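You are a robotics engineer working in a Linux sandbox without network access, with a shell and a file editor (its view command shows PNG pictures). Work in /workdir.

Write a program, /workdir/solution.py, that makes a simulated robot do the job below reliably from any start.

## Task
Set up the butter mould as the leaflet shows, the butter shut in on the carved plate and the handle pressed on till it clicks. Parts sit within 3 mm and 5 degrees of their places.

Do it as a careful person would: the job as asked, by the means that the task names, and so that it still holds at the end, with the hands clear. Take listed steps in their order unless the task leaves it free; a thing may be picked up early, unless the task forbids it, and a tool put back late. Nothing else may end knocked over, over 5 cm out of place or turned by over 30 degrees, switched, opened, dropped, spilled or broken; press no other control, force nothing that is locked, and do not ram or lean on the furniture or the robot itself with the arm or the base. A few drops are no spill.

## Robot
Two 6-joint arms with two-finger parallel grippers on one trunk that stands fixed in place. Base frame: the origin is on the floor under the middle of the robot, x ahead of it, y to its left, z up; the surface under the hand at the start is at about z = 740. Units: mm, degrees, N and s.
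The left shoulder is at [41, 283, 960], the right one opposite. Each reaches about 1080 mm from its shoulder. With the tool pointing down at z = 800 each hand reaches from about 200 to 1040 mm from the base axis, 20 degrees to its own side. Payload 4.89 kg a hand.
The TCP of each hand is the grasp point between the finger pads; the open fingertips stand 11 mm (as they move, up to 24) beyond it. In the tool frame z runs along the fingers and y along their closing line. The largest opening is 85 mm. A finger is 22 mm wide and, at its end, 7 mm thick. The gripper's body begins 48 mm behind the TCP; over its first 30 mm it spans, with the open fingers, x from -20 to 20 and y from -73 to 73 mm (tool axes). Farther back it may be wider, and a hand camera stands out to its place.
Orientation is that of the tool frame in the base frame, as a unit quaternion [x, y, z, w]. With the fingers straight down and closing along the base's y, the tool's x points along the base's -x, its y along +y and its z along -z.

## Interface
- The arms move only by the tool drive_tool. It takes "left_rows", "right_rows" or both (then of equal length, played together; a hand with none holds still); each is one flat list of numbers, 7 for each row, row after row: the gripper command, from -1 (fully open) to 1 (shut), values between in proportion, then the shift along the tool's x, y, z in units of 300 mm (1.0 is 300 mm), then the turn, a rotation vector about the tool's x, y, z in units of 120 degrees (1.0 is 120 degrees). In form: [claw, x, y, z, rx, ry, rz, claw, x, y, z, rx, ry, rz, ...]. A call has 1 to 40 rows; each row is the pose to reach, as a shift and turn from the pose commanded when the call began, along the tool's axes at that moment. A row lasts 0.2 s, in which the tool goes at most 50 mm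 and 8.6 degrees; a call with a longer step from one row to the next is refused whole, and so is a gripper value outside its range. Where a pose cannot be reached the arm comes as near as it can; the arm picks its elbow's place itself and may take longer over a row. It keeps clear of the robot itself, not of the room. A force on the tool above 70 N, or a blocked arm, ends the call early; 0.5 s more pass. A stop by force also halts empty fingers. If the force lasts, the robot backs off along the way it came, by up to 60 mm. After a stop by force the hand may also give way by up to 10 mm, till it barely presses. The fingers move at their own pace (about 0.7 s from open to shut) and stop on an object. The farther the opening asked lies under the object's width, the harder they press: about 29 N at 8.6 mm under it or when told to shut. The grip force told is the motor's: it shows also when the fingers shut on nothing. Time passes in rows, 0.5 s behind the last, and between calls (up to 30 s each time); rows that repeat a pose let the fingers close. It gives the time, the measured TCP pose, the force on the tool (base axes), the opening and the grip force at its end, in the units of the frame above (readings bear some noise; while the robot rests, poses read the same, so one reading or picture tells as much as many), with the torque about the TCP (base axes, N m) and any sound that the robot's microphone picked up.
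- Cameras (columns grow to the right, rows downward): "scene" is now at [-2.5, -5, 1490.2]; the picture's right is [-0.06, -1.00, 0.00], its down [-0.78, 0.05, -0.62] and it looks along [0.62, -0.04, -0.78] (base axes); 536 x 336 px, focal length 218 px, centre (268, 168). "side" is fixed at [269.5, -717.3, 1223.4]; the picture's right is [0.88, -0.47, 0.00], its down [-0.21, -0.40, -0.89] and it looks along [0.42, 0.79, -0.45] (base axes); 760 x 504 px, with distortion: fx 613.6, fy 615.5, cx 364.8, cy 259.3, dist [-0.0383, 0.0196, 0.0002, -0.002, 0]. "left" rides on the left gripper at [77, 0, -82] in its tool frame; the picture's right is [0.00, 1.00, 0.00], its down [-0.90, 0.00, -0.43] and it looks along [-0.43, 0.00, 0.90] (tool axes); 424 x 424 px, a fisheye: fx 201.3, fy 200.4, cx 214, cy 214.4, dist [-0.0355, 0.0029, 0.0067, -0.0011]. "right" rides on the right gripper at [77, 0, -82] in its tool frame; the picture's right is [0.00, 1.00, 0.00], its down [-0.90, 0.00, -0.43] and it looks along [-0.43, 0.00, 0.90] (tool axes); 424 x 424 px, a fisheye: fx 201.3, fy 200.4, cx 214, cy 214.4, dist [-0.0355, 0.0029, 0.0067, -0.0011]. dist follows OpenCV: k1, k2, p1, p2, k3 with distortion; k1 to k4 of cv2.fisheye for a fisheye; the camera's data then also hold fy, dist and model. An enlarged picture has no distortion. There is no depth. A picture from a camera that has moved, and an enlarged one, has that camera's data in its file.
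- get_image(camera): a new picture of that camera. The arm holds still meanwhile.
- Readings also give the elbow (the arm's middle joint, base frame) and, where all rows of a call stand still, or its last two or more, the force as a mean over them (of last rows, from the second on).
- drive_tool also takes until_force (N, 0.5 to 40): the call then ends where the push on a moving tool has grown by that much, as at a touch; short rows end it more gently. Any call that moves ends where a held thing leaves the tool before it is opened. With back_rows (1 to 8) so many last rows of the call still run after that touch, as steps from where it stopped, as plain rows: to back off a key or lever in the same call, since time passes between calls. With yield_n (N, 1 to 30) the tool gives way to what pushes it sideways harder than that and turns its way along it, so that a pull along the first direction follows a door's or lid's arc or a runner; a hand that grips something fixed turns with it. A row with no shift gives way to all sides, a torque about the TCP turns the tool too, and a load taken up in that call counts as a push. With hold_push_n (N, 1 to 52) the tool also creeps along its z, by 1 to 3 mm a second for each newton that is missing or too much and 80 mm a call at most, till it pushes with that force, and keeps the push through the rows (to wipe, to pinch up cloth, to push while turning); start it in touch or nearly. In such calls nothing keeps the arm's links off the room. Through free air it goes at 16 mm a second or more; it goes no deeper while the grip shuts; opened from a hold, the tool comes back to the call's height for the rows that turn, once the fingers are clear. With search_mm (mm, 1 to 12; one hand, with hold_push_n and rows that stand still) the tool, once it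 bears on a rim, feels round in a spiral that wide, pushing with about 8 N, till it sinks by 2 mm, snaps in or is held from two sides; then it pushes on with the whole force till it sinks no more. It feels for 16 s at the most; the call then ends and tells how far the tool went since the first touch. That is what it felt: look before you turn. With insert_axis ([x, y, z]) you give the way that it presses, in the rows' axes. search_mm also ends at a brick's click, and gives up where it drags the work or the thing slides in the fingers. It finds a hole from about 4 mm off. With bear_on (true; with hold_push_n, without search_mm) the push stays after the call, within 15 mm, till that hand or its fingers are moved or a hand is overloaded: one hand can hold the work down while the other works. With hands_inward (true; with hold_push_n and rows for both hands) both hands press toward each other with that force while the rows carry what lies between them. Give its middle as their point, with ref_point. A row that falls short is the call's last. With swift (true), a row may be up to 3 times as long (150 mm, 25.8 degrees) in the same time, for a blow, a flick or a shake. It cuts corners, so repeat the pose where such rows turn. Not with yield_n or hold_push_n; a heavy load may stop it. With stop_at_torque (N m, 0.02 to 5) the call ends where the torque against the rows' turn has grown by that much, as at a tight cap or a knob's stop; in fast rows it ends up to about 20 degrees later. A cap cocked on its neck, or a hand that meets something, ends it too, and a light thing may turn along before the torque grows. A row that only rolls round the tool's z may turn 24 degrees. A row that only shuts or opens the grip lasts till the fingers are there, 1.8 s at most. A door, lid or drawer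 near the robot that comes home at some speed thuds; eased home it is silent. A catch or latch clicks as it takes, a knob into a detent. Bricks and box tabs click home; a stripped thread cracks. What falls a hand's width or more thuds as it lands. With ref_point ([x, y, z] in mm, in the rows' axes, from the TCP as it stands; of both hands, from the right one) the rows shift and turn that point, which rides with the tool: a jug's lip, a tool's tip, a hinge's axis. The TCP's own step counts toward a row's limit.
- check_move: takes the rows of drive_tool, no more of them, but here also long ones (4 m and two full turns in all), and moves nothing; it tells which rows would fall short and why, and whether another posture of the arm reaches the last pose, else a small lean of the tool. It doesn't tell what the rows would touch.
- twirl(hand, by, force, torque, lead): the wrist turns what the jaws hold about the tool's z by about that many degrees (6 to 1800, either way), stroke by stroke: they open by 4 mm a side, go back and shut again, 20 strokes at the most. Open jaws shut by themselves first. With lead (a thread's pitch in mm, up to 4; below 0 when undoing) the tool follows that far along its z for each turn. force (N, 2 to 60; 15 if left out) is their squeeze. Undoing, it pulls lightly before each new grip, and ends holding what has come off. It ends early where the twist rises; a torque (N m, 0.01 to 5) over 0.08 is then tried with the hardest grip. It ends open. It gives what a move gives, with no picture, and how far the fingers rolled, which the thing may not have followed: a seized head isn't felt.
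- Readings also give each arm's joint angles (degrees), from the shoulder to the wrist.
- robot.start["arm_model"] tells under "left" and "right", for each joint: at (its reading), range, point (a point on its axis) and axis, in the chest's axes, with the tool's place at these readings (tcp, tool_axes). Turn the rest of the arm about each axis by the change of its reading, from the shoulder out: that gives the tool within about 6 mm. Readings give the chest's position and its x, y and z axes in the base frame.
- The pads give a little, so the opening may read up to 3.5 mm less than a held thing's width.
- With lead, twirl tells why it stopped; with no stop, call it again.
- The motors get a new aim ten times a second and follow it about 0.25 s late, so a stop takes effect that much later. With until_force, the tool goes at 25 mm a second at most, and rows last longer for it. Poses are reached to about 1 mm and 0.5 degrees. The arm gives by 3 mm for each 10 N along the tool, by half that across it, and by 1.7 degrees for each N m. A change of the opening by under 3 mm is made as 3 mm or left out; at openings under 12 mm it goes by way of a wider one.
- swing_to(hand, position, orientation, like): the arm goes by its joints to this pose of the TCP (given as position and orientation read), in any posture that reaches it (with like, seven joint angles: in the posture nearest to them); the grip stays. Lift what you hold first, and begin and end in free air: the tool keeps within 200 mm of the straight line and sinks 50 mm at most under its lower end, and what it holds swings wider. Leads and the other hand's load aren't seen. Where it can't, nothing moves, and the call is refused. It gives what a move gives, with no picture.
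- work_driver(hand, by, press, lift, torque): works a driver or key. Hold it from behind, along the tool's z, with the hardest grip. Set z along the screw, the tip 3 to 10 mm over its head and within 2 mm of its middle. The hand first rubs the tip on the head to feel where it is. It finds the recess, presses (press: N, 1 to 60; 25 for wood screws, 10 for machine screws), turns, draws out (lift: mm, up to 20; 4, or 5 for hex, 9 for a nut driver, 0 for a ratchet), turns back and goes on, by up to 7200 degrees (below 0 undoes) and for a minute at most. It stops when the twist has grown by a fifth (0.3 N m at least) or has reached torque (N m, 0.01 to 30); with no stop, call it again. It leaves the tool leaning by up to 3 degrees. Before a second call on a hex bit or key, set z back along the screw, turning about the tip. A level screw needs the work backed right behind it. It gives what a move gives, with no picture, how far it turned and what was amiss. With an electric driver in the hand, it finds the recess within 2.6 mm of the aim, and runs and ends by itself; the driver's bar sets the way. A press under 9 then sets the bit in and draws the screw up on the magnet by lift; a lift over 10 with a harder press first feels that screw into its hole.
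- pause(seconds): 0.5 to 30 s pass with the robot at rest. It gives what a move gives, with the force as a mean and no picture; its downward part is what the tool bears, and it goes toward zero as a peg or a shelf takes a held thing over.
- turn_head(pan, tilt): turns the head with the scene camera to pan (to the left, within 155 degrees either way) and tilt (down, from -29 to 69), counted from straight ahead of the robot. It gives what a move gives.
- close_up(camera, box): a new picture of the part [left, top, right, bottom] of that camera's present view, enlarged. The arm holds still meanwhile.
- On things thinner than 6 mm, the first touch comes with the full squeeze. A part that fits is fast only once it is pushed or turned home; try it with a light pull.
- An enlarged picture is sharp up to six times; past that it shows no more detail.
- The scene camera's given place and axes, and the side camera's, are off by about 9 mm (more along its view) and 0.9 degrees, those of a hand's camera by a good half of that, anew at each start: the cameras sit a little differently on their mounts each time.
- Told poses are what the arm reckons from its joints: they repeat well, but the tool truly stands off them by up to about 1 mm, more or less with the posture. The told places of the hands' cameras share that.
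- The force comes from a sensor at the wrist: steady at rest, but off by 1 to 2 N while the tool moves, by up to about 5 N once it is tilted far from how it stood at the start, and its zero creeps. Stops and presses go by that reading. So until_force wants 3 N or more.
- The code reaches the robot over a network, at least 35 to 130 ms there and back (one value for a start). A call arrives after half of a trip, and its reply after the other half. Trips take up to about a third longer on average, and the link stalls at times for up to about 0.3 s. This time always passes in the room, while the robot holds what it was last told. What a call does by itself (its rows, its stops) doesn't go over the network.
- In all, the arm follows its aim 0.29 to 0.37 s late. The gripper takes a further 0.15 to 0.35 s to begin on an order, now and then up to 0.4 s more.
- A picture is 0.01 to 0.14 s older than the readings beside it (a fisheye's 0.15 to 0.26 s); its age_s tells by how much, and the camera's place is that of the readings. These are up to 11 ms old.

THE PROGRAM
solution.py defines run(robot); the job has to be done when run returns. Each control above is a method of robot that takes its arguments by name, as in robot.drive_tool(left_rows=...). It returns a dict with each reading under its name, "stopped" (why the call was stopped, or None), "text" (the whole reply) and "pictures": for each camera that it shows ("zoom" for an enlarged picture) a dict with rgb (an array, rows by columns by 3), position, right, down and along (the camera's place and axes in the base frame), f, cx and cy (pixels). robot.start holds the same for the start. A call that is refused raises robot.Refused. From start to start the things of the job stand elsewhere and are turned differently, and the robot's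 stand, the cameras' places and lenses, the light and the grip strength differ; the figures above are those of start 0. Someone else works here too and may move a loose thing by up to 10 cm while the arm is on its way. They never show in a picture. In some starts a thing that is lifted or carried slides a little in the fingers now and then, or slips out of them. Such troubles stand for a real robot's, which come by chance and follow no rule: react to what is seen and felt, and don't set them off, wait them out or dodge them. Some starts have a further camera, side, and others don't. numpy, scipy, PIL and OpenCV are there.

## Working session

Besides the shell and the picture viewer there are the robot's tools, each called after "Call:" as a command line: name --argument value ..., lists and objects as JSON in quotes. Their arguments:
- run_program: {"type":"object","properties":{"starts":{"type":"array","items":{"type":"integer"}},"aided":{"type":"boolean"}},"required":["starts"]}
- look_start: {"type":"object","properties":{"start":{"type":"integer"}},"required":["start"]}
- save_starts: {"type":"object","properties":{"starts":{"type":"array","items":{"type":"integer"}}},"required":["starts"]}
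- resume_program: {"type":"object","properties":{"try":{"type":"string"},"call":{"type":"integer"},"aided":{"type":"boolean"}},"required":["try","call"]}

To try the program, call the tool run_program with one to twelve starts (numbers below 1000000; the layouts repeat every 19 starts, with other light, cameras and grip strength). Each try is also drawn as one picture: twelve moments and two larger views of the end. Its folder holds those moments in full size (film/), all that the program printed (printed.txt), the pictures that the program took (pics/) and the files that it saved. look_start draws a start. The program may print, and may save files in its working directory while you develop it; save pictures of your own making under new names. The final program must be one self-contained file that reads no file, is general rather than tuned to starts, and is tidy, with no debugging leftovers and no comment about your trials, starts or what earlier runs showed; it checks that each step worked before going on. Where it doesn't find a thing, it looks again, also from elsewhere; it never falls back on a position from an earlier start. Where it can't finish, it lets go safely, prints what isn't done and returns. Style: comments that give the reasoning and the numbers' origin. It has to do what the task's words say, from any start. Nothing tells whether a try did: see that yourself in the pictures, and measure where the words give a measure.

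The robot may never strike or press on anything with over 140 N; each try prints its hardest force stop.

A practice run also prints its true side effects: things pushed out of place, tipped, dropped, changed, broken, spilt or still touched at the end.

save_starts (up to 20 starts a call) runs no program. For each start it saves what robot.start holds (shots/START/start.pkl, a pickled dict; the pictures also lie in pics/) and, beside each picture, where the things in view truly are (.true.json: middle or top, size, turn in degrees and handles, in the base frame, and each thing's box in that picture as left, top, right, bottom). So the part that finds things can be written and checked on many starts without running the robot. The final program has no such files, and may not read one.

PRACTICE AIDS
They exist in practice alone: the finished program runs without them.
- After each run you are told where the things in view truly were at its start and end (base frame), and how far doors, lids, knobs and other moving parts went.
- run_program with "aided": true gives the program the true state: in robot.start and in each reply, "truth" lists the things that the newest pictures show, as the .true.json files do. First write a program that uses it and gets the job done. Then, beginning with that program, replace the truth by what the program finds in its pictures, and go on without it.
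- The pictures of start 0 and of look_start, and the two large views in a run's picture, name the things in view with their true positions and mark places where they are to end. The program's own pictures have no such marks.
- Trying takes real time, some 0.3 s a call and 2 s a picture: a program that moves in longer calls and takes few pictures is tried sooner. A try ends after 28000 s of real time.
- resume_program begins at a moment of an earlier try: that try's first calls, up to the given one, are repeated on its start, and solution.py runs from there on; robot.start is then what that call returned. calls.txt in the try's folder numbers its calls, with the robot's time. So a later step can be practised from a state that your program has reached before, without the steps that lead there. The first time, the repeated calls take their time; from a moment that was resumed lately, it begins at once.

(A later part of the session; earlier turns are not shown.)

```bash
cd /workdir && cat src/c_vision.py
```

```text
# ---------------------------------------------------------------- pictures and model fitting

def camera_axes(picture):
    axes = np.array([picture["right"], picture["down"], picture["along"]]).T
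    return Rotation.from_matrix(axes).as_matrix()


def project(lens, camera, points):
    """Pixels of base-frame points, for a plain or a fisheye lens; far outside for those behind it."""
    x, y, z = (points @ axis - camera[:3, 3] @ axis for axis in camera[:3, :3].T)
    if lens.get("model") == "fisheye":
        radius = np.hypot(x, y) + 1e-9
        theta = np.arctan2(radius, z)
        scale = theta * np.polyval(np.r_[lens["dist"][::-1], 1], theta ** 2) / radius
    else:
        scale = 1 / np.maximum(z, 1e-3)
    return np.stack([x * scale * lens["f"] + lens["cx"], y * scale * lens.get("fy", lens["f"]) + lens["cy"]], -1)


def sample(image, pixels, how=cv2.INTER_LINEAR):
    return cv2.remap(image, pixels.astype(np.float32), None, how, borderMode=cv2.BORDER_REPLICATE)


def blur(image, sigma):
    return cv2.GaussianBlur(image, (0, 0), sigma)


def contrast_image(rgb):
    """Brightness and two colour ratios; shadows leave the ratios alone, so real edges count more."""
    r, g, b = cv2.split(blur(rgb.astype(np.float32), 0.8))
    light = (r + g + b) / 3
    gain = 150 / (light + 30)
    return cv2.merge([light, blur((r - g) * gain, 0.6) * 1.5, blur(((r + g) / 2 - b) * gain, 0.6)])


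def edge_field(image, sigma, floor):
    """Edge direction as (cos, sin) of its doubled angle; the length saturates above this contrast."""
    smooth = blur(image, sigma)
    gx, gy = (cv2.Sobel(smooth, -1, dx, 1 - dx, scale=sigma / 8) for dx in (1, 0))
    xx, yy, xy = dot(gx, gx), dot(gy, gy), dot(gx, gy)
    return cv2.merge([xx - yy, 2 * xy]) / (xx + yy + floor ** 2)[..., None]


def whitest(rgb):
    """What a camera takes for white: the slab fills over 3 % of a picture, and wood and butter lack blue."""
    colours = rgb[::3, ::3].reshape(-1, 3)
    return np.median(colours[colours.min(1) >= np.percentile(colours.min(1), 97)], 0)


class View:
    """An undistorted picture, the place of its camera, the hand that was in it, and its white."""

    def __init__(self, picture, camera, hand=(), white=None):
        self.lens, self.camera, self.hand = picture, camera, list(hand)
        self.rgb = picture["rgb"]
        self.white = whitest(self.rgb) if white is None else white
        self.image = contrast_image(self.rgb)
        self.fields, self.tints = {}, {}

    @property
    def eye(self):
        return self.camera[:3, 3]

    def pixels(self, points):
        return project(self.lens, self.camera, points)

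    def inside(self, pixels, margin=3):
        (height, width), u, v = self.rgb.shape[:2], pixels[..., 0], pixels[..., 1]
        return (u > margin) & (v > margin) & (u < width - 1 - margin) & (v < height - 1 - margin)

    def scale(self, point):
        """Pixels to the mm at this point."""
        return self.lens["f"] / max(20.0, (point - self.eye) @ self.camera[:3, 2])

    def field(self, sigma):
        sigma = float(np.clip(round(sigma), 1, 6))
        if sigma not in self.fields:
            self.fields[sigma] = edge_field(self.image, sigma, 2.5)
        return self.fields[sigma]

    def tint(self, colour):
        """How well each pixel matches the colour, from 0 to 1."""
        if colour not in self.tints:
            r, g, b = cv2.split(np.log(blur(self.rgb.astype(np.float32), 1.0) / self.white + 0.01))
            miss = sum(((value - np.clip(value, *span)) / slack) ** 2
                       for value, span, slack in zip((r - g, b - g, g), colour, (0.05, 0.09, 0.25)))
            self.tints[colour] = np.exp(-miss).astype(np.float32)
        return self.tints[colour]

    def only(self, colour):
        """The same view with no edges but those about this colour."""
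        view = copy.copy(self)
        view.image, view.fields = cv2.merge([100 * self.tint(colour)] * 3), {}
        return view

    @cached_property
    def rays(self):
        """For each pixel, how far it looks to the right and down."""
        rows, columns = np.indices(self.rgb.shape[:2], np.float32)
        return np.float32([columns - self.lens["cx"], rows - self.lens["cy"]]) / np.float32(self.lens["f"])

    @cached_property
    def unhindered(self):
        """1 for the pixels that look past the hand."""
        rays = cv2.resize(np.dstack([*self.rays, np.ones_like(self.rays[0])]), (50, 50))
        free = ~hidden(self.hand, apply(self.camera, 300 * rays.reshape(-1, 3)), self.eye, 1.0)
        return cv2.resize(free.reshape(50, 50).astype(np.float32), self.rgb.shape[1::-1])

    def shows(self, points, others=()):
        """Which of the points are in the picture and not hidden."""
        return (self.inside(self.pixels(points)) & ~hidden(others, points, self.eye, -0.5)
                & ~hidden(self.hand, points, self.eye, 1.0))

    def edges(self, shape, T, others=()):
        """The shape's edge samples that show: points, their normals in the picture, which are outline."""
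        s = shape.samples
        points = apply(T, s[:, :3])
        along, n1, n2 = (s[:, i:i + 3] @ T[:3, :3].T for i in (3, 6, 9))
        ray = unit(self.eye - points)
        f1, f2 = dot(n1, ray), dot(n2, ray)
        outline = (f1 > 0) != (f2 > 0)
        # A crease beside a face seen at a glancing angle merges with the outline next to it.
        keep = outline | ((np.minimum(f1, f2) > 0.2) & (s[:, 13] == 0))
        # A rounded edge shows where the ray grazes it, or as a crease half way round it.
        graze = unit(np.cross(along, ray))
        out = np.where(outline[:, None], graze * np.sign(dot(graze, n1 + n2))[:, None], unit(n1 + n2))
        points += s[:, 12:13] * (out - n1 - n2)
        keep &= self.inside(self.pixels(points))
        points, along, out, outline = points[keep], along[keep], out[keep], outline[keep]
        keep = self.shows(points, others) & ~hidden([(shape, T)], points + 1.3 * out, self.eye, 0)
        points = points[keep]
        tangent = unit(self.pixels(points + along[keep]) - self.pixels(points))
        return points, tangent[:, ::-1] * (-1, 1), outline[keep]

    def find_edges(self, pixels, normals, reach):
        """Offset (pixels) and contrast of the best edge within reach across each expected one."""
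        step = max(0.5, reach / 24)
        offsets = np.arange(-np.ceil(reach / step) - 2, np.ceil(reach / step) + 2.5) * step
        line = pixels[:, None] + offsets[:, None] * normals[:, None]
        tangent = normals[:, None, ::-1] * (-1, 1)
        profile = sum(sample(self.image, line + k * tangent) for k in (-3, -1.5, 0, 1.5, 3)) / 5
        slope = np.linalg.norm(profile[:, 2:] - profile[:, :-2], axis=2) / (2 * step)
        before, here, after = slope[:, :-2], slope[:, 1:-1], slope[:, 2:]
        offsets = offsets[2:-2]
        merit = np.sqrt(here) * np.exp(-(offsets / reach) ** 2) * ((here >= before) & (here > after))
        best = np.arange(len(pixels)), merit.argmax(1)
        a, b, c = before[best], here[best], after[best]
        vertex = np.clip(0.5 * (a - c) / np.minimum(a - 2 * b + c, -1e-6), -1, 1)
        return offsets[best[1]] + vertex * step, b * (merit[best] > 0)

    def misfit(self, shape, T, others, reach):
        """For each edge sample: point, gradient, offset (mm) to the edge seen, weight, outline or not.

        The gradient tells how the offset shrinks as the point moves."""
        points, normals, outline = self.edges(shape, T, others)
        if not len(points):
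            return points, points, *np.zeros((2, 0)), outline
        pixels, scale = self.pixels(points), self.scale(T[:3, 3])
        offset, contrast = self.find_edges(pixels, normals, max(2.0, reach * scale))
        gradient = np.stack([dot(self.pixels(points + 0.1 * axis) - pixels, normals)
                             for axis in np.eye(3)], 1) / (0.1 * scale)
        # Grain and wood figure give slopes of 1 to 2 levels a pixel, a true edge 3 and far more.
        weight = np.clip((contrast - 1) / 2, 0, 1)
        return points, gradient, offset / scale, weight, outline


def robust(offset, weight, outline, reach):
    """Least-squares weights: creases are less exact than outlines, and far offsets are other edges."""
    return weight * np.where(outline, 1, 0.3) / (1 + (offset / (0.3 * reach)) ** 2) ** 2


def edge_scores(views, shape, T, others, moves, sigma):
    """For each small move (shift and rotation vector in base axes), how well the edges match the blurred pictures'."""
    total, count = np.zeros(len(moves)), 0.0
    for view in views:
        points, normals, outline = view.edges(shape, T, others)
        if len(points):
            thin = slice(None, None, 1 + len(points) // 120)
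            points, (nx, ny), weight = points[thin], normals[thin].T, np.where(outline[thin], 1, 0.4)
            pixels = view.pixels(points + moves[:, None, :3] + np.cross(moves[:, None, 3:], points - T[:3, 3]))
            found = sample(view.field(sigma * view.scale(T[:3, 3])), pixels)
            total += (dot(found, np.c_[nx * nx - ny * ny, 2 * nx * ny]) * view.inside(pixels)) @ weight
            count += weight.sum()
    return total / (count + 5)


def slide(views, shape, T, others, directions, reach, step=2.0):
    """Tries all shifts along two directions; gives the best edge score and its pose."""
    span = np.arange(-reach, reach + 0.1, step)
    shifts = grid(span, span) @ np.array(directions)
    scores = edge_scores(views, shape, T, others, np.c_[shifts, 0 * shifts], 0.4 * step)
    scores -= 0.05 * np.linalg.norm(shifts, axis=1) / reach
    return scores.max(), moved(T, shifts[scores.argmax()])


def home_in(views, shape, T, others):
    """Betters a rough pose: tries moves at random, each round about the best of the round before."""
    chance, spread = np.random.default_rng(0), np.diag(np.r_[4, 4, 5, np.radians([8, 8, 8])] ** 2)
    for sigma in (2.0, 1.5, 1.2, 1.0, 0.8):
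        moves = chance.multivariate_normal(np.zeros(6), spread, 600)
        best = moves[np.argsort(edge_scores(views, shape, T, others, moves, sigma))[-20:]]
        move, spread = best.mean(0), np.cov(best.T) + 0.1 * spread
        T = pose(T[:3, 3] + move[:3], twist(move)[:3, :3] @ T[:3, :3])
    return T


def evidence(views, shape, T, others=(), within=0.7):
    """The share of the outline that lies on picture edges, and a count of all edges for and against."""
    found, outlined, count = 0.0, 0, 0.0
    for view in views:
        _, _, offset, weight, outline = view.misfit(shape, T, others, 2 * within)
        miss = np.abs(offset) / max(within, 1 / view.scale(T[:3, 3]))
        found, outlined = found + weight[outline & (miss < 1)].sum(), outlined + outline.sum()
        count += (1.7 * weight * np.exp(-miss ** 2) - 0.7) @ np.where(outline, 1, 0.5)
    return found / max(outlined, 15), count


def support(views, shape, T, others=(), within=0.7):
    return evidence(views, shape, T, others, within)[0]


def colour_match(views, kind, T, others=()):
    """How well the colour where the part should show is its own, from 0 to 1."""
    points, values = apply(T, kind.shape.core), []
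    for view in views:
        shown = points[view.shows(points, others)]
        if len(shown):
            values += list(sample(view.tint(kind.colour), view.pixels(shown)[None])[0])
    return sum(values) / max(len(values), 5)


def certainty(views, kind, T, others):
    """Up to 1.3; under 0.85 the part is not there. Gloss and shade can spoil the colour, so it counts less."""
    return support(views, kind.shape, T, others) + 0.3 * colour_match(views, kind, T, others)


def fit(views, shape, T, others=(), freedom=(20, 20, 20, 20, 20, 20), reach=5.0, axes=None):
    """Draws the shape onto the pictures' edges (Gauss-Newton) and gives its pose.

    freedom: the expected errors of T along and about its own or the given axes, in mm and degrees."""
    basis = np.kron(np.eye(2), np.eye(3) if axes is None else T[:3, :3].T @ axes)
    stiffness = basis / np.r_[freedom[:3], np.radians(freedom[3:])] ** 2 @ basis.T
    start = T
    for reach in np.geomspace(reach, 1.0, 9):
        H, b = stiffness.copy(), -stiffness @ untwist(inv(start) @ T)
        for view in views:
            points, gradient, offset, weight, outline = view.misfit(shape, T, others, reach)
            gradient = gradient @ T[:3, :3]
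            J = np.c_[gradient, np.cross(into(T, points), gradient)]
            weighted = J.T * robust(offset, weight, outline, reach) / (0.6 * reach) ** 2
            H, b = H + weighted @ J, b + weighted @ offset
        T = T @ twist(np.linalg.solve(H, b))
    return T


def fit_mount(views, slab):
    """Finds how a hand camera sits on its mount, and the level slab's pose, from views of the slab."""
    told, masks = [view.camera for view in views], [view.only(WHITE) for view in views]
    # Expected errors: 5 mm (10 along the view) and 0.6 degrees for the mount; the slab is level.
    stiffness = np.diag(1 / np.r_[5, 5, 10, [0.01] * 3, 30, 30, 30, 1e-5, 1e-5, 0.2] ** 2)
    x = np.zeros(12)
    for reach in np.r_[np.geomspace(45, 1, 18), 1]:
        H, b = stiffness.copy(), -stiffness @ x
        T = slab @ twist(x[6:])
        # From afar the edges of the racks would pass for the slab's, so at first only white counts.
        for view, camera in zip(masks if reach > 5 else views, told):
            view.camera = camera @ twist(x[:6])
            points, gradient, offset, weight, outline = view.misfit(SLAB, T, (), reach)
            J = []
            for frame, sign in ((view.camera, -1), (T, 1)):
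                local = sign * gradient @ frame[:3, :3]
                J += [local, np.cross(into(frame, points), local)]
            J = np.hstack(J)
            weighted = J.T * robust(offset, weight, outline, reach) / (0.6 * reach) ** 2
            H, b = H + weighted @ J, b + weighted @ offset
        x += np.linalg.solve(H, b)
    return twist(x[:6]), slab @ twist(x[6:])


# ---------------------------------------------------------------- searching pictures for a part

STOREY = 38 / 3     # mm; the tops of table, board, racks and slab are about this far above each other
CELLS = 2           # to a storey; rounded to these, a pose is within the 4 mm that home_in can make up for
CELL = STOREY / CELLS


def buried(things, points):
    """How deep each point lies in any of these things, and not in a groove or slot of theirs."""
    hollows = [(HOLLOWS[shape], T) for shape, T in things if shape in HOLLOWS]
    return np.minimum(depth_in(things, points), -depth_in(hollows, points))


class Lattice:
    """What several views tell of each point of a block of space: edges by their direction, and colour."""

    def __init__(self, views, others, corner, size):
        self.views, self.size, self.known, self.count = [], size, {}, 0
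        # z runs slowest, so that a shift of the whole lattice is a slice of its flat array.
        layer = corner + CELL * grid([0], np.arange(size[1]), np.arange(size[0]))[:, ::-1]
        self.taken = np.ravel([buried(others, layer + z * CELL * Z) > CELL for z in range(size[2])])
        for view in views:
            free, scale = view.unhindered, view.scale(layer.mean(0) + 30 * Z)
            pixels = np.array([view.pixels(layer + z * CELL * Z) for z in range(size[2])], np.float32)
            seen = (sample(free, pixels) > 0.5) & view.inside(pixels)
            # The edges of what is known already would pass for those of the part that is sought.
            fresh = np.ones_like(free)
            for shape, T in others:
                for pixel in view.pixels(view.edges(shape, T, [thing for thing in others if thing[0] is not shape])[0]):
                    cv2.circle(fresh, np.round(pixel).astype(int), round(2.5 * scale), 0, -1)
            self.count += seen.astype(np.float32)
            self.views.append((view, np.where(seen[..., None], pixels + 0.5, -1).astype(np.int16),
                               view.field(scale) * fresh[..., None], 2 * round(0.6 * CELL * scale) + 1))

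    def agreed(self, images, chance):
        """Up to 100 where all views that see a point show a thing there; below 0 where few do."""
        total = sum(cv2.remap(image, pixels, None, cv2.INTER_NEAREST)
                    for image, (_, pixels, _, _) in zip(images, self.views))
        share = total / np.maximum(self.count, 1)
        return (50 * (share ** 2 - chance) * np.minimum(self.count, 2)).astype(np.int16).ravel()

    def colour(self, colour):
        """A part can't be inside another thing, however much the leaflet's drawings look like it."""
        return np.where(self.taken, np.int16(-300), self.agreed([view.tint(colour) for view, *_ in self.views], 0.5))

    def edges(self, directions):
        """For each direction, the edges that run about that way."""
        keys = np.round(2.4 * directions / np.abs(directions).max(1, keepdims=True)).astype(int)
        keys = [max(tuple(a), tuple(b)) for a, b in zip(keys.tolist(), (-keys).tolist())]
        for key in set(keys) - set(self.known):
            images = []
            for view, _, field, spread in self.views:
                x, y, z = np.float32(key @ view.camera[:3, :3])
                u, v = x - view.rays[0] * z, y - view.rays[1] * z
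                match = (field[..., 0] * (v * v - u * u) - field[..., 1] * 2 * u * v) / (u * u + v * v + 1e-6)
                images.append(cv2.dilate(np.maximum(match, 0), np.ones((spread, spread))))
            self.known[key] = self.agreed(images, 0.2)
        return [self.known[key] for key in keys]

    def index(self, points):
        """Where in the flat arrays these offsets from the corner lie."""
        return (np.round(points / CELL).astype(int) @ (1, self.size[0], self.size[0] * self.size[1])).tolist()


@cache
def attitudes(kind, tilt):
    """The ways that a part can be turned up to this tilt, in steps that move its ends by two cells."""
    step = min(15, np.degrees(2 * CELL / np.linalg.norm(kind.shape.points, axis=1).max()))
    angles = [(yaw, -rise, roll) for rise in np.linspace(0, 90, round(90 / step) + 1)
              for roll in ([0] if kind.round else range(0, 360, 15))
              for yaw in np.arange(0, 360 if rise else 180, step / max(np.cos(np.radians(rise)), 0.01))]
    turns = Rotation.from_euler("ZYX", angles, degrees=True).as_matrix()
    if kind.round:
        return np.vstack([turns @ turn(Y, 90), turns @ turn(Y, -90)])
    return turns[turns[:, 2, 2] > np.cos(np.radians(tilt)) - 1e-6]


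def candidates(views, kind, others, foot, radius, levels=1, tilt=180):
    """Rough poses of a part, the likeliest first. Its lowest point is within the radius of the foot,
    on that level or one of the next higher ones."""
    shape, turns = kind.shape, attitudes(kind, tilt)
    half, span = int(np.linalg.norm(shape.points, axis=1).max() / CELL) + 1, 2 * int(radius / CELL) + 1
    width, height = span + 2 * half, int(np.ptp(turns[:, 2] @ shape.hull.T, axis=1).max() / CELL) + 2
    corner = foot - CELL * (width // 2) * (X + Y)
    lattice = Lattice(views, others, corner, (width, width, CELLS * levels + height))
    colour, eye = lattice.colour(kind.colour), unit(np.mean([view.eye for view in views], 0) - foot)
    # Each sample stands for about 7 mm of edge, and the colour counts as much as 140 mm of it.
    samples = shape.samples[np.diff(np.cumsum(shape.lengths) // 7, prepend=0) > 0]
    points, along, n1, n2 = (samples[:, i:i + 3] for i in (0, 3, 6, 9))
    directions, which = np.unique(np.round(along, 3), axis=0, return_inverse=True)
    core, found = shape.core[np.linspace(0, len(shape.core) - 1, 20).astype(int)], []
    for R in turns:
        f1, f2 = n1 @ (eye @ R), n2 @ (eye @ R)
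        shown = (np.maximum(f1, f2) > 0.1) & (np.abs(along @ (eye @ R)) < 0.95)
        shown &= (samples[:, 13] == 0) | (np.minimum(f1, f2) < 0.1)
        middle = np.array([half * CELL, half * CELL, -(shape.hull @ R[2]).min()])
        edges = lattice.edges(directions @ R.T)
        score = np.zeros((levels, span * width), np.int16)
        for channel, at in zip([edges[i] for i in which[shown]] + [colour] * len(core),
                               lattice.index(np.vstack([points[shown], core]) @ R.T + middle)):
            score += channel[at:at + CELLS * levels * width ** 2].reshape(levels, -1)[:, :span * width]
        score = score.reshape(levels, span, width)[..., :span]
        level, y, x = np.unravel_index(score.argmax(), score.shape)
        found.append((score[level, y, x], pose(corner + middle + CELL * np.array([x, y, CELLS * level]), R)))
    taken = []
    for _, T in sorted(found, key=lambda pair: -pair[0]):
        if not any(kind.alike(T, U, 12, 20) for U in taken):
            taken.append(T)
            yield T


def sticks_in(shape, T, others, slack=4.5):
    """Whether the part would run through something."""
    return (np.mean(buried(others, apply(T, shape.core)) > slack / 2) > 0.08
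            or buried(others, apply(T, shape.points)).max() > slack)


def would_rest(shape, T, others, slack=4.5):
    """Whether the part's centre of mass is over what it touches. On the steep leaflet there are only drawings."""
    points, centre = apply(T, shape.points), apply(T, shape.core.mean(0))
    ground = [thing for thing in others if thing[0] is not LEAFLET]
    touching = points[depth_in(ground, points) > -slack, :2].astype(np.float32)
    return len(touching) > 0 and cv2.pointPolygonTest(cv2.convexHull(touching), centre[:2], True) > -slack


def best_views(views, point, count=3):
    """The views that show this point largest."""
    showing = [view for view in views if view.inside(view.pixels(point), 25) and view.shows(point[None])[0]]
    return sorted(showing, key=lambda view: -view.scale(point))[:count]


def locate(views, kind, guesses, others):
    """Fits the part at the first guesses; gives the poses that the pictures bear out, the best first."""
    shape, found, enough = kind.shape, [], 40
    for tried, T in enumerate(T for T in itertools.islice(guesses, 300) if not sticks_in(shape, T, others, 10)):
        near = best_views(views, T[:3, 3])
        T = fit(near, shape, home_in(near, shape, T, others), others, reach=3)
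        (share, count), colour = evidence(near, shape, T, others), colour_match(near, kind, T, others)
        # It may lean on something that has itself been moved, so a want of support only calls for more proof.
        rests = would_rest(shape, T, others)
        if share + 0.3 * colour > (0.75 if rests else 1.05) and colour > 0.3 and not sticks_in(shape, T, others):
            found.append((count * share * colour * (1 if rests else 0.6), T))
            # A part fitted the wrong way up can have 80 % of its outline on edges, but hardly 90.
            enough = min(enough, 4 if share > 0.9 and count > 120 else 24)
        if tried >= enough:
            break
    ranked = [T for _, T in sorted(found, key=lambda pair: -pair[0])]
    return [T for i, T in enumerate(ranked) if all(np.linalg.norm((T - U)[:3, 3]) > 20 for U in ranked[:i])]
```

```bash
cd /workdir && cat src/f_job.py
```

```text
# ---------------------------------------------------------------- knowing where things are

BEARINGS = (-35, 35)        # degrees; two views this far apart fix a part's height and tilt
ALL_ROUND = (-75, 0, 75)    # for a part that may lie any way up, and half hidden
LEVELS = 9                  # from the table up to the top of the presser


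@dataclass(eq=False)
class Part:
    kind: Kind
    seat: np.ndarray             # in the slab's frame
    T: np.ndarray = None         # where it was last seen
    home: np.ndarray = None      # where it was last taken from
    missed: tuple = ()           # the tool's poses at the picks and pushes since it was last held
    done: bool = False

    def untried(self, tool):
        return all(sum(apart(tool, T)) > 15 for T in self.missed)


def ring(centre, radius):
    return centre + radius * np.array([turn(Z, degrees) @ X for degrees in range(0, 360, 30)])


class Workplace:
    """The two hands and what is known of the things on the table."""

    def __init__(self, robot):
        self.robot = robot
        self.hands = [Hand(robot, "left"), Hand(robot, "right")]
        self.parts = [Part(kind, seat) for kind, seat in STEPS]
        self.slab, self.fixed, self.busy = None, {}, None
        # Shifted along one pair of its edges, the slab still has up to 60 % of its outline on them.
        self.slab_seen, self.slab_proof = True, 0.65

    def things(self, without=None):
        parts = [(part.kind.shape, part.T) for part in self.parts if part.T is not None and part is not without]
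        return list(self.fixed.items()) + parts

    def call_out(self, hand):
        """Only one hand is over the table at a time."""
        if self.busy not in (None, hand):
            self.park(self.busy)
        self.busy = hand

    def travel(self, hand, goal):
        self.call_out(hand)
        way = Room(self.things(hand.load)).route(hand, goal)
        hand.go(*way, step=25 if hand.load and hand.load.kind.soft else 45)

    def park(self, hand):
        self.busy = None
        self.travel(hand, pose(PARKING[hand.side], DOWN))
        self.busy = None

    def hands_for(self, point):
        """Both hands, the one on that side first; in the middle the one that is already out."""
        return sorted(self.hands, key=lambda hand: -hand.side * point[1] - 150 * (hand is self.busy))

    def look(self, centre, radius, bearings, hands=None):
        """Pictures of the ring about the centre, from above and from each of these bearings."""
        room, views = Room(self.things()), []
        screens = [thing for thing in room.things if thing[0] is COUNTER]
        for bearing in bearings:
            # 15 degrees of pitch swing the fingers out of the picture; more of it lengthens the reach.
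            for rise, yaw, pitch, hand in itertools.product((0, 50, 110), (bearing, bearing / 3), (15, 30),
                                                            hands or self.hands_for(centre)):
                R = tool_down(yaw, pitch)
                eye = centre + (140 + radius + rise) * (turn(Z, yaw) @ (-np.tan(np.radians(pitch + 13)), 0, 1))
                T = pose(eye - R @ hand.mount[:3, 3], R)
                if (room.admits(hand, T) and not room.touches(gripper(85), T, 25)
                        and not hidden(screens, centre[None], eye, 10)[0]):
                    hand.asked = 85
                    self.travel(hand, T)
                    views.append(hand.view(ring(centre, radius + 25)))
                    break
        return views

    # ---- the slab and the cameras

    def slab_guesses(self):
        """Where the slab may be by the head camera; if it isn't there, the head looks about."""
        for head in (None, (0, 55), (30, 50), (-30, 50)):
            if head:
                self.robot.turn_head(pan=head[0], tilt=head[1])
            picture = self.robot.get_image(camera="scene")["pictures"]["scene"]
            view = View(picture, pose(picture["position"], camera_axes(picture)))
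            # The table is at about 740, and the slab lies on a board of 12 mm.
            yield next(candidates([view], MARBLE_SLAB, (), np.array([650, 0, 752]), 450, tilt=0))

    def find_slab(self):
        """Finds the slab, and by it how each hand's camera sits on its mount and what it takes for white."""
        for guess in self.slab_guesses():
            slab = self.spot_slab(guess)
            if slab is not None:
                self.furnish(slab)
                if all(self.calibrate(hand) for hand in sorted(self.hands, key=lambda h: h is not self.busy)):
                    return
        raise Trouble("the slab was not found")

    def spot_slab(self, guess):
        """The slab's rough pose by its white, if it is within 110 mm of the guess."""
        views = [view.only(WHITE) for view in self.look(guess[:3, 3], 160, (0,))]
        if not views:
            return None
        rough = next(candidates(views, MARBLE_SLAB, (), apply(guess, (0, 0, BOARD_Z)), 110, tilt=0))
        slab = fit(views, SLAB, rough, freedom=(10, 10, 10, 0.5, 0.5, 5), reach=25)
        if support(views, SLAB, slab, within=3) < 0.5:
            return None
        yaw = np.degrees(np.arctan(slab[1, 0] / slab[0, 0]))
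        return pose((*slab[:2, 3], guess[2, 3]), turn(Z, yaw))

    def calibrate(self, hand):
        """Three yaws part the camera's shift from its tilt. Over the slab, its flanks can't mislead the fit."""
        views = []
        for yaw, pitch, height in ((75 * hand.side, -25, 190), (0, 12, 160), (-75 * hand.side, 12, 180)):
            R = tool_down(yaw, pitch)
            eye = self.slab[:3, 3] + (-30, -40 * np.sin(np.radians(yaw)), height)
            self.travel(hand, pose(eye - R @ hand.told_mount[:3, 3], R))
            views.append(hand.view(SLAB.around(self.slab, 20), hand.told_mount))
        error, slab = fit_mount(views, self.slab)
        if support(views, SLAB, slab) < 0.8:
            return False
        marble = apply(slab, grid((-50, 50), np.arange(-80, 81, 4), (0,)))
        hand.white = np.median(np.vstack([sample(view.rgb, view.pixels(marble)[None])[0] for view in views]), 0)
        hand.mount, hand.slab = hand.told_mount @ error, slab
        self.furnish(slab)
        return True

    def furnish(self, slab):
        """The slab and the room that is to be kept free about it, till board and leaflet have been seen."""
        self.slab = slab
        self.fixed = {shape: slab @ pose(place) for shape, place in (
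            (SLAB, (0, 0, 0)), (TABLE, (0, 0, TABLE_Z)), (BOARD, (50, 0, TABLE_Z)),
            (LEAFLET, (270, 0, TABLE_Z)), (COUNTER, (370, -628, TABLE_Z)))}

    def sight_slab(self, hand, views, others):
        """Each posture has its own error of about 1 mm, so a part is set against the slab in the same pictures."""
        others = [thing for thing in others if thing[0] is not SLAB]
        slab = fit(views, SLAB, hand.slab, others, freedom=(3, 3, 0.5, 0.05, 0.05, 1), reach=4)
        self.slab_seen = support(views, SLAB, slab, others) > self.slab_proof
        if not self.slab_seen:
            raise Trouble("the slab is not where it was")
        self.shift_slab(slab)

    def shift_slab(self, slab):
        for part in self.parts:
            if part.done:
                part.T = slab @ inv(self.slab) @ part.T
        self.slab = self.fixed[SLAB] = slab

    def follow_slab(self):
        """Finds the slab again after it has been moved. Walls on it may hide much of its white."""
        views = self.look(self.slab[:3, 3], 190, ALL_ROUND)
        others = [thing for thing in self.things() if thing[0] in (TABLE, BOARD)]
        rough = next(candidates(views, MARBLE_SLAB, (), apply(self.slab, (0, 0, BOARD_Z)), 130, tilt=0))
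        rough = rough if rough[:3, 0] @ self.slab[:3, 0] > 0 else rough @ pose(R=turn(Z, 180))
        slab = fit(views, SLAB, rough, others, freedom=(9, 9, 0.5, 0.05, 0.05, 5), reach=6)
        if support(views, SLAB, slab, others) > 0.4:
            shift = slab @ inv(self.busy.slab)
            for hand in self.hands:
                hand.slab = shift @ hand.slab
            # If it has stayed where it was, its edges merely show poorly.
            self.slab_proof = 0.65 if apart(slab, self.slab)[0] > 4 else 0.4
            self.shift_slab(slab)

    # ---- the parts

    def survey(self, bearings):
        """Pictures of the table's four quarters, each by the hand on its side."""
        views = []
        for hand in sorted(self.hands, key=lambda hand: hand is not self.busy):
            for x, order in ((-150, 1), (100, -1)):
                views += self.look(apply(self.slab, (x, hand.side * 150, BOARD_Z)), 165, bearings[::order], [hand])
        return views

    def place_board(self, views):
        """Finds the board within 60 mm of where it is expected."""
        _, T = max((slide(views, BOARD, self.fixed[BOARD] @ pose(R=turn(Z, yaw)), (), (X, Y), 60, 5)
                    for yaw in (-3, 0, 3)), key=lambda pair: pair[0])
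        T = fit(views, BOARD, T, freedom=(9, 9, 0.1, 0.02, 0.02, 3), reach=6)
        if support(views, BOARD, T, within=2.5) > 0.35:
            self.fixed[BOARD] = T

    def place_leaflet(self, views):
        """Its foot is where the paper's white begins. Its edges alone could be the board's, or printed lines."""
        along = np.arange(-208, 209, 4)
        paper, table = grid((3, 9, 15), along) @ ((0.7, 0, 1), Y), grid((-3, -9, -15), along) @ (X, Y)

        def white(points, chance):
            return sum((sample(view.tint(WHITE), view.pixels(points)[None])[0] - chance)
                       @ view.inside(view.pixels(points)) for view in views)

        # First its distance and turn, then its place along the foot, then the first two more finely.
        for moves in (grid(range(-60, 61, 6), [0], range(-15, 16, 3)), grid([0], range(-120, 121, 3), [0]),
                      grid(range(-6, 7, 2), [0], range(-3, 4))):
            self.fixed[LEAFLET] = max((self.fixed[LEAFLET] @ pose((x, y, 0), turn(Z, yaw)) for x, y, yaw in moves),
                                      key=lambda T: white(apply(T, paper), 0.2) - white(apply(T, table), 0))

    def take_stock(self):
        """Where everything is, roughly; the parts are looked at closely when their turn comes."""
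        views = self.survey(BEARINGS)
        self.place_board(views)
        self.place_leaflet(views)
        self.fixed.update({rack: self.fixed[BOARD] @ T for rack, T in RACKS.items()})
        walls = [part for part in self.parts if part.kind in (LONG_SIDE, SHORT_END)]
        for part, slot in zip(walls, SLOTS):
            part.T = self.fixed[BOARD] @ slot
        for part in self.parts:
            if part not in walls:
                # Astride the board's edge a part tilts by up to 30 degrees. Any other way up is left to find().
                others, foot = self.things(part), apply(self.slab, (0, 0, TABLE_Z))
                guesses = candidates(views, part.kind, others, foot, 330, levels=2, tilt=35)
                part.T = next(iter(locate(views, part.kind, guesses, others)), None)

    def refresh(self, part, views):
        """Follows a part that has been shifted by a few mm, if the pictures happen to show it."""
        kind, others, near = part.kind, self.things(part), best_views(views, part.T[:3, 3])
        T = fit(near, kind.shape, home_in(near, kind.shape, part.T, others), others, reach=3)
        if certainty(near, kind, T, others) > max(0.95, certainty(near, kind, part.T, others) + 0.1):
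            part.T = T

    def search(self, part, views, centre, radius, known):
        """The poses in which the part may be within the radius, the likeliest first. The known ones are tried too."""
        if not views:
            return []
        # What falls may push its neighbours aside, and would then seem to lie inside of them.
        for other in self.parts:
            if other is not part and other.T is not None and not other.done:
                self.refresh(other, views)
        others, foot = self.things(part), np.r_[centre[:2], self.slab[2, 3] + TABLE_Z]
        guesses = itertools.chain(known, candidates(views, part.kind, others, foot, radius, LEVELS))
        return locate(views, part.kind, guesses, others)

    def inspect(self, part, rough, bearings):
        """Looks closely at where the part should be; tells whether it is there."""
        kind, others = part.kind, self.things(part)
        part.T = rough
        views = self.look(rough[:3, 3], np.linalg.norm(kind.shape.points, axis=1).max(), bearings)
        part.T = None
        T = fit(views, kind.shape, slide(views, kind.shape, rough, others, (X, Y), 6)[1], others, reach=3)
        if certainty(views, kind, T, others) < 1.1 or sticks_in(kind.shape, T, others):
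            T = next(iter(self.search(part, views, rough[:3, 3], 25, [rough, T])), None)
        if T is None or certainty(views, kind, T, others) < 0.85:
            return False
        if kind.round:
            # Its spin can't be seen; the grips count on a level y axis.
            y = unit(np.cross(Z + 1e-3 * X, T[:3, 2]))
            T = pose(T[:3, 3], np.c_[np.cross(y, T[:3, 2]), y, T[:3, 2]])
        part.T = T
        if np.linalg.norm((T - self.slab)[:2, 3]) < 70:
            self.sight_slab(self.busy, views, self.things())
        return True

    def find(self, part):
        """Looks at the part closely. If it is not where it was: around there, then over the whole table."""
        last, shape = part.T, part.kind.shape
        # Down between the walls the butter shows only its far edges.
        bearings = ALL_ROUND if part.kind.soft else BEARINGS
        if last is not None and would_rest(shape, last, self.things(part)) and self.inspect(part, last, bearings):
            return True
        part.T = None
        known = [T for T in (last, part.home, self.slab @ part.seat) if T is not None]
        for near in (True, False)[last is None:]:
            centre = np.r_[(last if near else self.slab)[:2, 3], self.slab[2, 3] + BOARD_Z]
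            views = self.look(centre, 150, ALL_ROUND) if near else self.survey(ALL_ROUND)
            for rough in self.search(part, views, centre, 150 if near else 330, known)[:2]:
                if self.inspect(part, rough, ALL_ROUND):
                    return True
        print(f"The {part.kind.name} was not found.")
        return False

    def free_spots(self, part):
        """Level places with room for the hand about them, the roomiest and nearest first."""
        spots = apply(self.slab, grid(np.arange(-260, 150, 30), np.arange(-230, 231, 30), (BOARD_Z - 1,)))
        outside = (np.abs(apply(inv(self.fixed[BOARD]), spots)[:, :2]) - (150, 300)).max(1)
        spots[:, 2] += np.where(outside < 0, 1, 1 + TABLE_Z - BOARD_Z)
        others = [apply(T, shape.points) for shape, T in self.things(part) if shape not in (TABLE, BOARD)]
        room = cKDTree(np.vstack(others)[:, :2]).query(spots[:, :2])[0]
        room = np.minimum(room, np.abs(outside) + 30)
        # At 600 mm from the robot the hand can lean every way.
        cost = (np.maximum(130 - room, 0) * 4 + np.abs(np.linalg.norm(spots[:, :2], axis=1) - 600)
                + 0.3 * np.linalg.norm(spots - part.T[:3, 3], axis=1))
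        return [spots[i] for i in np.argsort(cost) if room[i] > 80][:8]
```

```bash
cd /workdir && cat src/g_work.py
```

```text
# ---------------------------------------------------------------- the job

# A long side has half a mm of play lengthwise. If one corner catches the groove's end, it turns in the fingers
# and jams. So it dips the other corner in first, slides that to its end of the groove, and only then comes level.
CORNER = pose((-75, 0, -34))
DIP = [CORNER @ pose((along, 0, up), turn(Y, -tilt)) @ inv(CORNER)
       for along, up, tilt in ((4, 15, 4), (4, 5, 4), (-2, 5, 4), (-2, 5, 0), (0, 4, 0))]


class Job(Workplace):
    """Puts the parts in their seats, in the leaflet's order."""

    clicked = False

    def seat_of(self, part):
        """In the base frame. The presser has 1 mm of play, and the handle has to follow it."""
        if part.kind is PRESSER_HANDLE:
            presser = self.parts[self.parts.index(part) - 1]
            return moved(self.slab @ part.seat, (presser.T - self.slab @ presser.seat)[:3, 3] * (1, 1, 0))
        return self.slab @ part.seat

    def in_seat(self, part, higher=0.0, wider=0.0):
        """Within the task's 3 mm and 5 degrees; the pictures tell this to about 0.5 mm."""
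        seat = self.slab @ part.seat
        x, y, z = (part.T - seat)[:3, 3]
        if part.kind.soft:
            # Between the walls only the butter's top shows well. Any way but flat on the plate, that is 11 mm higher.
            z = apply(part.T, BUTTER.hull)[:, 2].max() - apply(seat, BUTTER.hull)[:, 2].max()
            return np.hypot(x, y) < 7 and -7 < z < 6 + higher
        return np.hypot(x, y) < 3 + wider and -3 < z < 3 + higher and part.kind.degrees(part.T, seat) < 5

    def planner(self, part):
        return Planner(part.kind, part.T, self.seat_of(part), Room(self.things(part)), self.free_spots(part))

    def plan(self, part):
        transfers = self.planner(part).transfers(self.hands_for(part.T[:3, 3]))
        for transfer in itertools.islice((transfer for transfer in transfers if part.untried(transfer.pick)), 40):
            self.call_out(transfer.hand)
            if transfer.hand.can_follow(backed(transfer.pick, APPROACH), transfer.pick):
                return transfer
        return None

    def shove(self, part):
        """Pushes a part that is hemmed in, or out of reach, with shut fingers to where it can be taken."""
        for hand, start, shift in self.planner(part).shoves(self.hands_for(part.T[:3, 3])):
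            if part.untried(start):
                hand.asked = 0
                part.missed += (start,)
                self.travel(hand, backed(start, APPROACH))
                # No part takes more than 2 N to slide.
                if not hand.feel(start, moved(start, shift + 12 * unit(shift)), newtons=5):
                    part.T = moved(part.T, shift)
                return hand.go(backed(moved(hand.aim, -3 * unit(shift)), APPROACH))
        raise Trouble(f"there is no way to take the {part.kind.name}")

    # ---- taking

    def pick_up(self, part, transfer):
        hand, kind, others = transfer.hand, part.kind, self.things(part)
        hand.asked, part.T = transfer.opening, transfer.pick @ transfer.held
        part.missed += (transfer.pick,)
        self.travel(hand, backed(transfer.pick, APPROACH))
        # The last look is by the hand that grips, and shows whether the part has been moved meanwhile.
        views = [hand.view(kind.shape.around(part.T, 10))]
        T = fit(views, kind.shape, part.T, others, (2, 2, 1, 1, 1, 0.01 if kind.round else 1.5), 4, np.eye(3))
        if certainty(views, kind, T, others) < 0.85:
            raise Trouble(f"the {kind.name} is no longer where it was")
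        part.T, part.home, pick = T, T, T @ inv(transfer.held)
        if hand.feel(backed(pick, APPROACH - 8), pick, newtons=8, step=5):
            if apart(hand.pose, pick)[0] > 3:
                raise Trouble(f"the fingers met something on their way to the {kind.name}")
            hand.go(backed(hand.aim, 3), rest=False)
        hand.width = transfer.width
        if kind.soft:
            hand.grip_softly(transfer.span)
        else:
            hand.grip(max(0, transfer.width - 10))       # the squeeze is at its full from 8.6 mm under the width
        if not hand.holds() or hand.gap > transfer.span + 3:
            raise Trouble(f"the fingers did not close on the {kind.name} as they should")
        hand.load, hand.held, part.missed = part, transfer.held, ()
        hand.go(moved(hand.aim, LIFT * Z), step=12)
        self.sight_load(hand, transfer.roll)

    def sight_load(self, hand, roll=0):
        """Finds how the part sits in the fingers. Between the pads it can only slide and turn in their plane,
        unless they met it askew by this roll, which their squeeze may have undone."""
        part, kind = hand.load, hand.load.kind
        shape, others = kind.shape, self.things(part)
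        if kind.soft and abs(hand.gap - 45) < 4:
            shape = butter(hand.gap)         # it is as narrow as the fingers squeeze it
        views = [hand.view(shape.around(hand.pose @ hand.held, 15))]
        tool, (place, R) = hand.pose, (hand.held[:3, 3], hand.held[:3, :3])
        starts = (tool @ pose(R=turn(Y, pitch)) @ pose(place, turn(X, share * roll) @ R)
                  for pitch in (0, -4, 4, -8, 8, -13, 13, -19, 19) for share in ((0, 0.5, 1) if roll else (0,)))
        slid = sorted((slide(views, shape, T, others, tool[:3, [0, 2]].T, 14) for T in starts), key=lambda s: -s[0])
        freedom = (5, 0.7, 5, 1, 6, 1) if abs(R[1]).max() > 0.997 and not roll else (5, 3, 5, 8, 6, 3)
        fits = [fit(views, shape, T, others, freedom, 3, tool[:3, :3])
                for T in (tool @ hand.held, *(T for _, T in slid[:5]))]
        # A slide is the exception, a turn all the more, so they have to show in edges and colour.
        T = max(fits, key=lambda T: evidence(views, shape, T, others)[1] + 60 * colour_match(views, kind, T, others)
                - np.dot((0.3, 1), apart(T, tool @ hand.held)))
        if support(views, shape, T, others) < 0.45:
            raise Trouble(f"the {kind.name} is not in the fingers as it was")
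        part.T, hand.held = T, inv(tool) @ T

    # ---- setting down

    def carry(self, hand, to_seat, up):
        """Takes the load to over its seat or a free spot, and gives the pose that it is to have there."""
        part, kind, planner = hand.load, hand.load.kind, self.planner(hand.load)
        goals = planner.goals(hand, to_seat, up, hand.held, hand.gap, hand.aim, SLACK)
        if not to_seat:
            # Best is a pose from which the next step can be taken, and no use the one that it came from.
            goals = [T for T in itertools.islice(goals, 24) if not kind.alike(T, part.home, 30, 20)]
            goals = itertools.chain((T for T in goals if planner.leads_on(T, self.hands, False)), goals)
        for goal in goals:
            above = moved(goal @ inv(hand.held), (to_seat * kind.entry + HOVER) * Z)
            if to_seat or hand.can_follow(above):
                self.travel(hand, above)
                return goal
        raise Trouble(f"the {kind.name} can't be set down as it is held")

    def set_down(self, hand, up):
        """Sets the load on a free spot, with this side up."""
        part, goal = hand.load, self.carry(hand, False, up)
        with suppress(Trouble):
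            self.sight_load(hand)
        place = goal @ inv(hand.held)
        fall = self.planner(part).fall(place, hand.gap, 3 * SLACK) or 0
        # Butter would be dented by a push that the wrist can feel, so it goes by sight alone.
        hand.feel(moved(place, (fall + (0.5 if part.kind.soft else -3)) * Z), newtons=4)
        part.T = goal
        hand.let_go()

    def insert(self, hand, up):
        """Lowers the load into its seat by sight, and tries again from just above if it stops short."""
        part, kind = hand.load, hand.load.kind
        way_round = inv(self.seat_of(part)) @ self.carry(hand, True, up)

        def sight():
            """The tool's pose with the part in its seat."""
            self.sight_load(hand)
            self.sight_slab(hand, [hand.view(SLAB.around(self.slab, 6))], self.things())
            return self.seat_of(part) @ way_round @ inv(hand.held)

        place = sight()
        # Slots and chamfers catch a part from 2 mm off, so these nudges cover errors of twice that.
        for nudge in ((0, 0, 0), (0, 0, 0), (1.5, 1.5, 0), (-1.5, -1.5, 0), (1.5, -1.5, 0), (-1.5, 1.5, 0)):
            above = moved(place, (kind.entry + 6) * Z)
            hand.go(moved(hand.aim, max(0, above[2, 3] - hand.aim[2, 3]) * Z), above, step=15)
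            place = moved(sight(), nudge)
            fall = self.planner(part).fall(place, hand.gap, kind.fall + SLACK)
            if fall is None:
                break
            way = ([place @ hand.held @ T @ inv(hand.held) for T in DIP] if kind is LONG_SIDE
                   else [moved(place, (kind.entry + 3) * Z)])
            # The butter and what goes on top of it are only laid down; the rest is pushed home.
            hand.feel(*way, moved(place, (fall if kind.fall else -2.5) * Z),
                      newtons=4 if kind.fall or kind.round else 10)
            place = sight()
            # The handle's bore is too close a fit for the arm. Once it is on the peg's chamfer, it finds its own way.
            if self.in_seat(part, higher=11.5 if kind.round else fall):
                part.T = self.seat_of(part) @ way_round
                return hand.let_go()
        raise Trouble(f"the {kind.name} did not go into its seat")

    def recover(self):
        """After a trouble: sets down what is still held, and takes the hand back into free air."""
        hand = self.busy
        if hand is None:
            return
        with suppress(Trouble):
            if hand.load:
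                hand.go(moved(hand.aim, HOVER * Z), step=15)
                self.set_down(hand, resting_side(hand.load.kind, hand.load.T[2, :3]))
                return
        with suppress(Trouble):
            if hand.load:
                hand.feel(moved(hand.aim, ((self.slab - hand.aim)[2, 3] + TABLE_Z) * Z), newtons=4)
        with suppress(Trouble):
            hand.let_go()

    # ---- the whole

    def put_in(self, part):
        """Looks, takes and sets down, till the part is seen in its seat. An overturned wall needs four rounds."""
        part.done = False
        for _ in range(16):
            try:
                if not self.slab_seen:
                    self.follow_slab()
                if not self.find(part):
                    break
                # Before it clicks, the handle stands 1.5 mm higher on its peg, and the presser is yet to be centred.
                if self.in_seat(part, higher=1.5 * part.kind.round, wider=2 * part.kind.round):
                    part.T, part.done = self.seat_of(part) if part.kind.soft else part.T, True
                    return
                if transfer := self.plan(part):
                    self.pick_up(part, transfer)
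                    (self.insert if transfer.to_seat else self.set_down)(transfer.hand, transfer.up)
                else:
                    self.shove(part)
            except Trouble as trouble:
                print(f"Looking again, as {trouble}.")
                self.recover()
        raise Trouble(f"the {part.kind.name} could not be put in its seat")

    def press(self, handle):
        """The click takes 17 N. Butter gives way to that slowly, so the press is a short one with shut fingers.

        The arm gives 3 mm for each 10 N and lags its aim, hence the depth that is asked."""
        above = pose(handle.T[:3, 3] + (21 + tip_reach(0) + 12) * Z, DOWN)
        hand = self.hands_for(above[:3, 3])[0]
        hand.asked = 0
        self.travel(hand, above)
        for depth in (18, 21, 24):
            if not hand.feel(moved(above, -18 * Z), newtons=3, step=2):
                break
            hand.settle()
            touch = moved(above, (hand.pose - above)[2, 3] * Z)
            hand.drive([moved(touch, -depth * Z)] * 2 + [moved(touch, Z)] * 3)
            self.clicked = "snap" in hand.reply["text"]
            hand.go(above, step=15)
            if self.clicked:
                return
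        raise Trouble("the handle did not click")

    def square_up(self):
        """The butter lands with a bounce, and may then keep the walls leaning by 2 degrees. Closing the fingers on
        the long sides, to 1 mm under the 68 that these span, stands them upright and centres what is between them."""
        hand = self.hands_for(self.slab[:3, 3])[0]
        self.call_out(hand)
        # The fingertips reach 7 mm down the walls, which leaves the palm 6 mm above the handle.
        place = pose((0, 0, 56 - 7 + tip_reach(67)), tool_down(np.copysign(90, yaw_of(hand.aim))))
        hand.asked = 67 + RELEASE
        self.travel(hand, backed(self.slab @ place, APPROACH))
        self.sight_slab(hand, [hand.view(SLAB.around(self.slab, 6))], self.things())
        if not hand.feel(self.slab @ place, newtons=4):
            hand.grip(67)
        hand.let_go()

    def astray(self):
        """The parts that are put in and in sight, but no longer in their seats."""
        views = self.look(apply(self.slab, (0, 0, 45)), 80, BEARINGS)
        with suppress(Trouble):
            self.sight_slab(self.busy, views, self.things())
        astray = []
        for part in self.parts:
            if part.done and part.kind not in (CARVED_PLATE, BUTTER_PAT):
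                shape, others = part.kind.shape, self.things(part)
                part.T = fit(views, shape, part.T, others, (2, 2, 2, 2, 2, 2), 3)
                if support(views, shape, part.T, others) < 0.4 or not self.in_seat(part):
                    astray.append(part)
        return astray

    def work(self):
        for hand in self.hands:
            self.park(hand)
        self.find_slab()
        self.take_stock()
        for part in self.parts:
            if part.kind is BUTTER_PAT:
                # This is the last moment at which a wall can still be put right.
                for wall in self.astray():
                    self.put_in(wall)
            if part.kind is MOULD_PRESSER:
                self.square_up()
            self.put_in(part)
        self.press(self.parts[-1])
        self.square_up()
        for part in self.astray():
            part.done = False

    def finish(self):
        """Leaves the hands empty and clear, and tells what is not done."""
        if self.busy:
            if self.busy.load:
                self.recover()
            with suppress(Trouble):
                self.park(self.busy)
        undone = [f"the {part.kind.name} is not in its seat" for part in self.parts if not part.done]
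        undone += [] if self.clicked else ["the handle is not pressed on"]
        print(f"Not done: {'; '.join(undone)}." if undone else "The mould is set up and the handle has clicked.")


def run(robot):
    job = Job(robot)
    try:
        job.work()
    except (Trouble, robot.Refused) as trouble:
        print(f"Stopping, as {trouble}.")
    job.finish()
```

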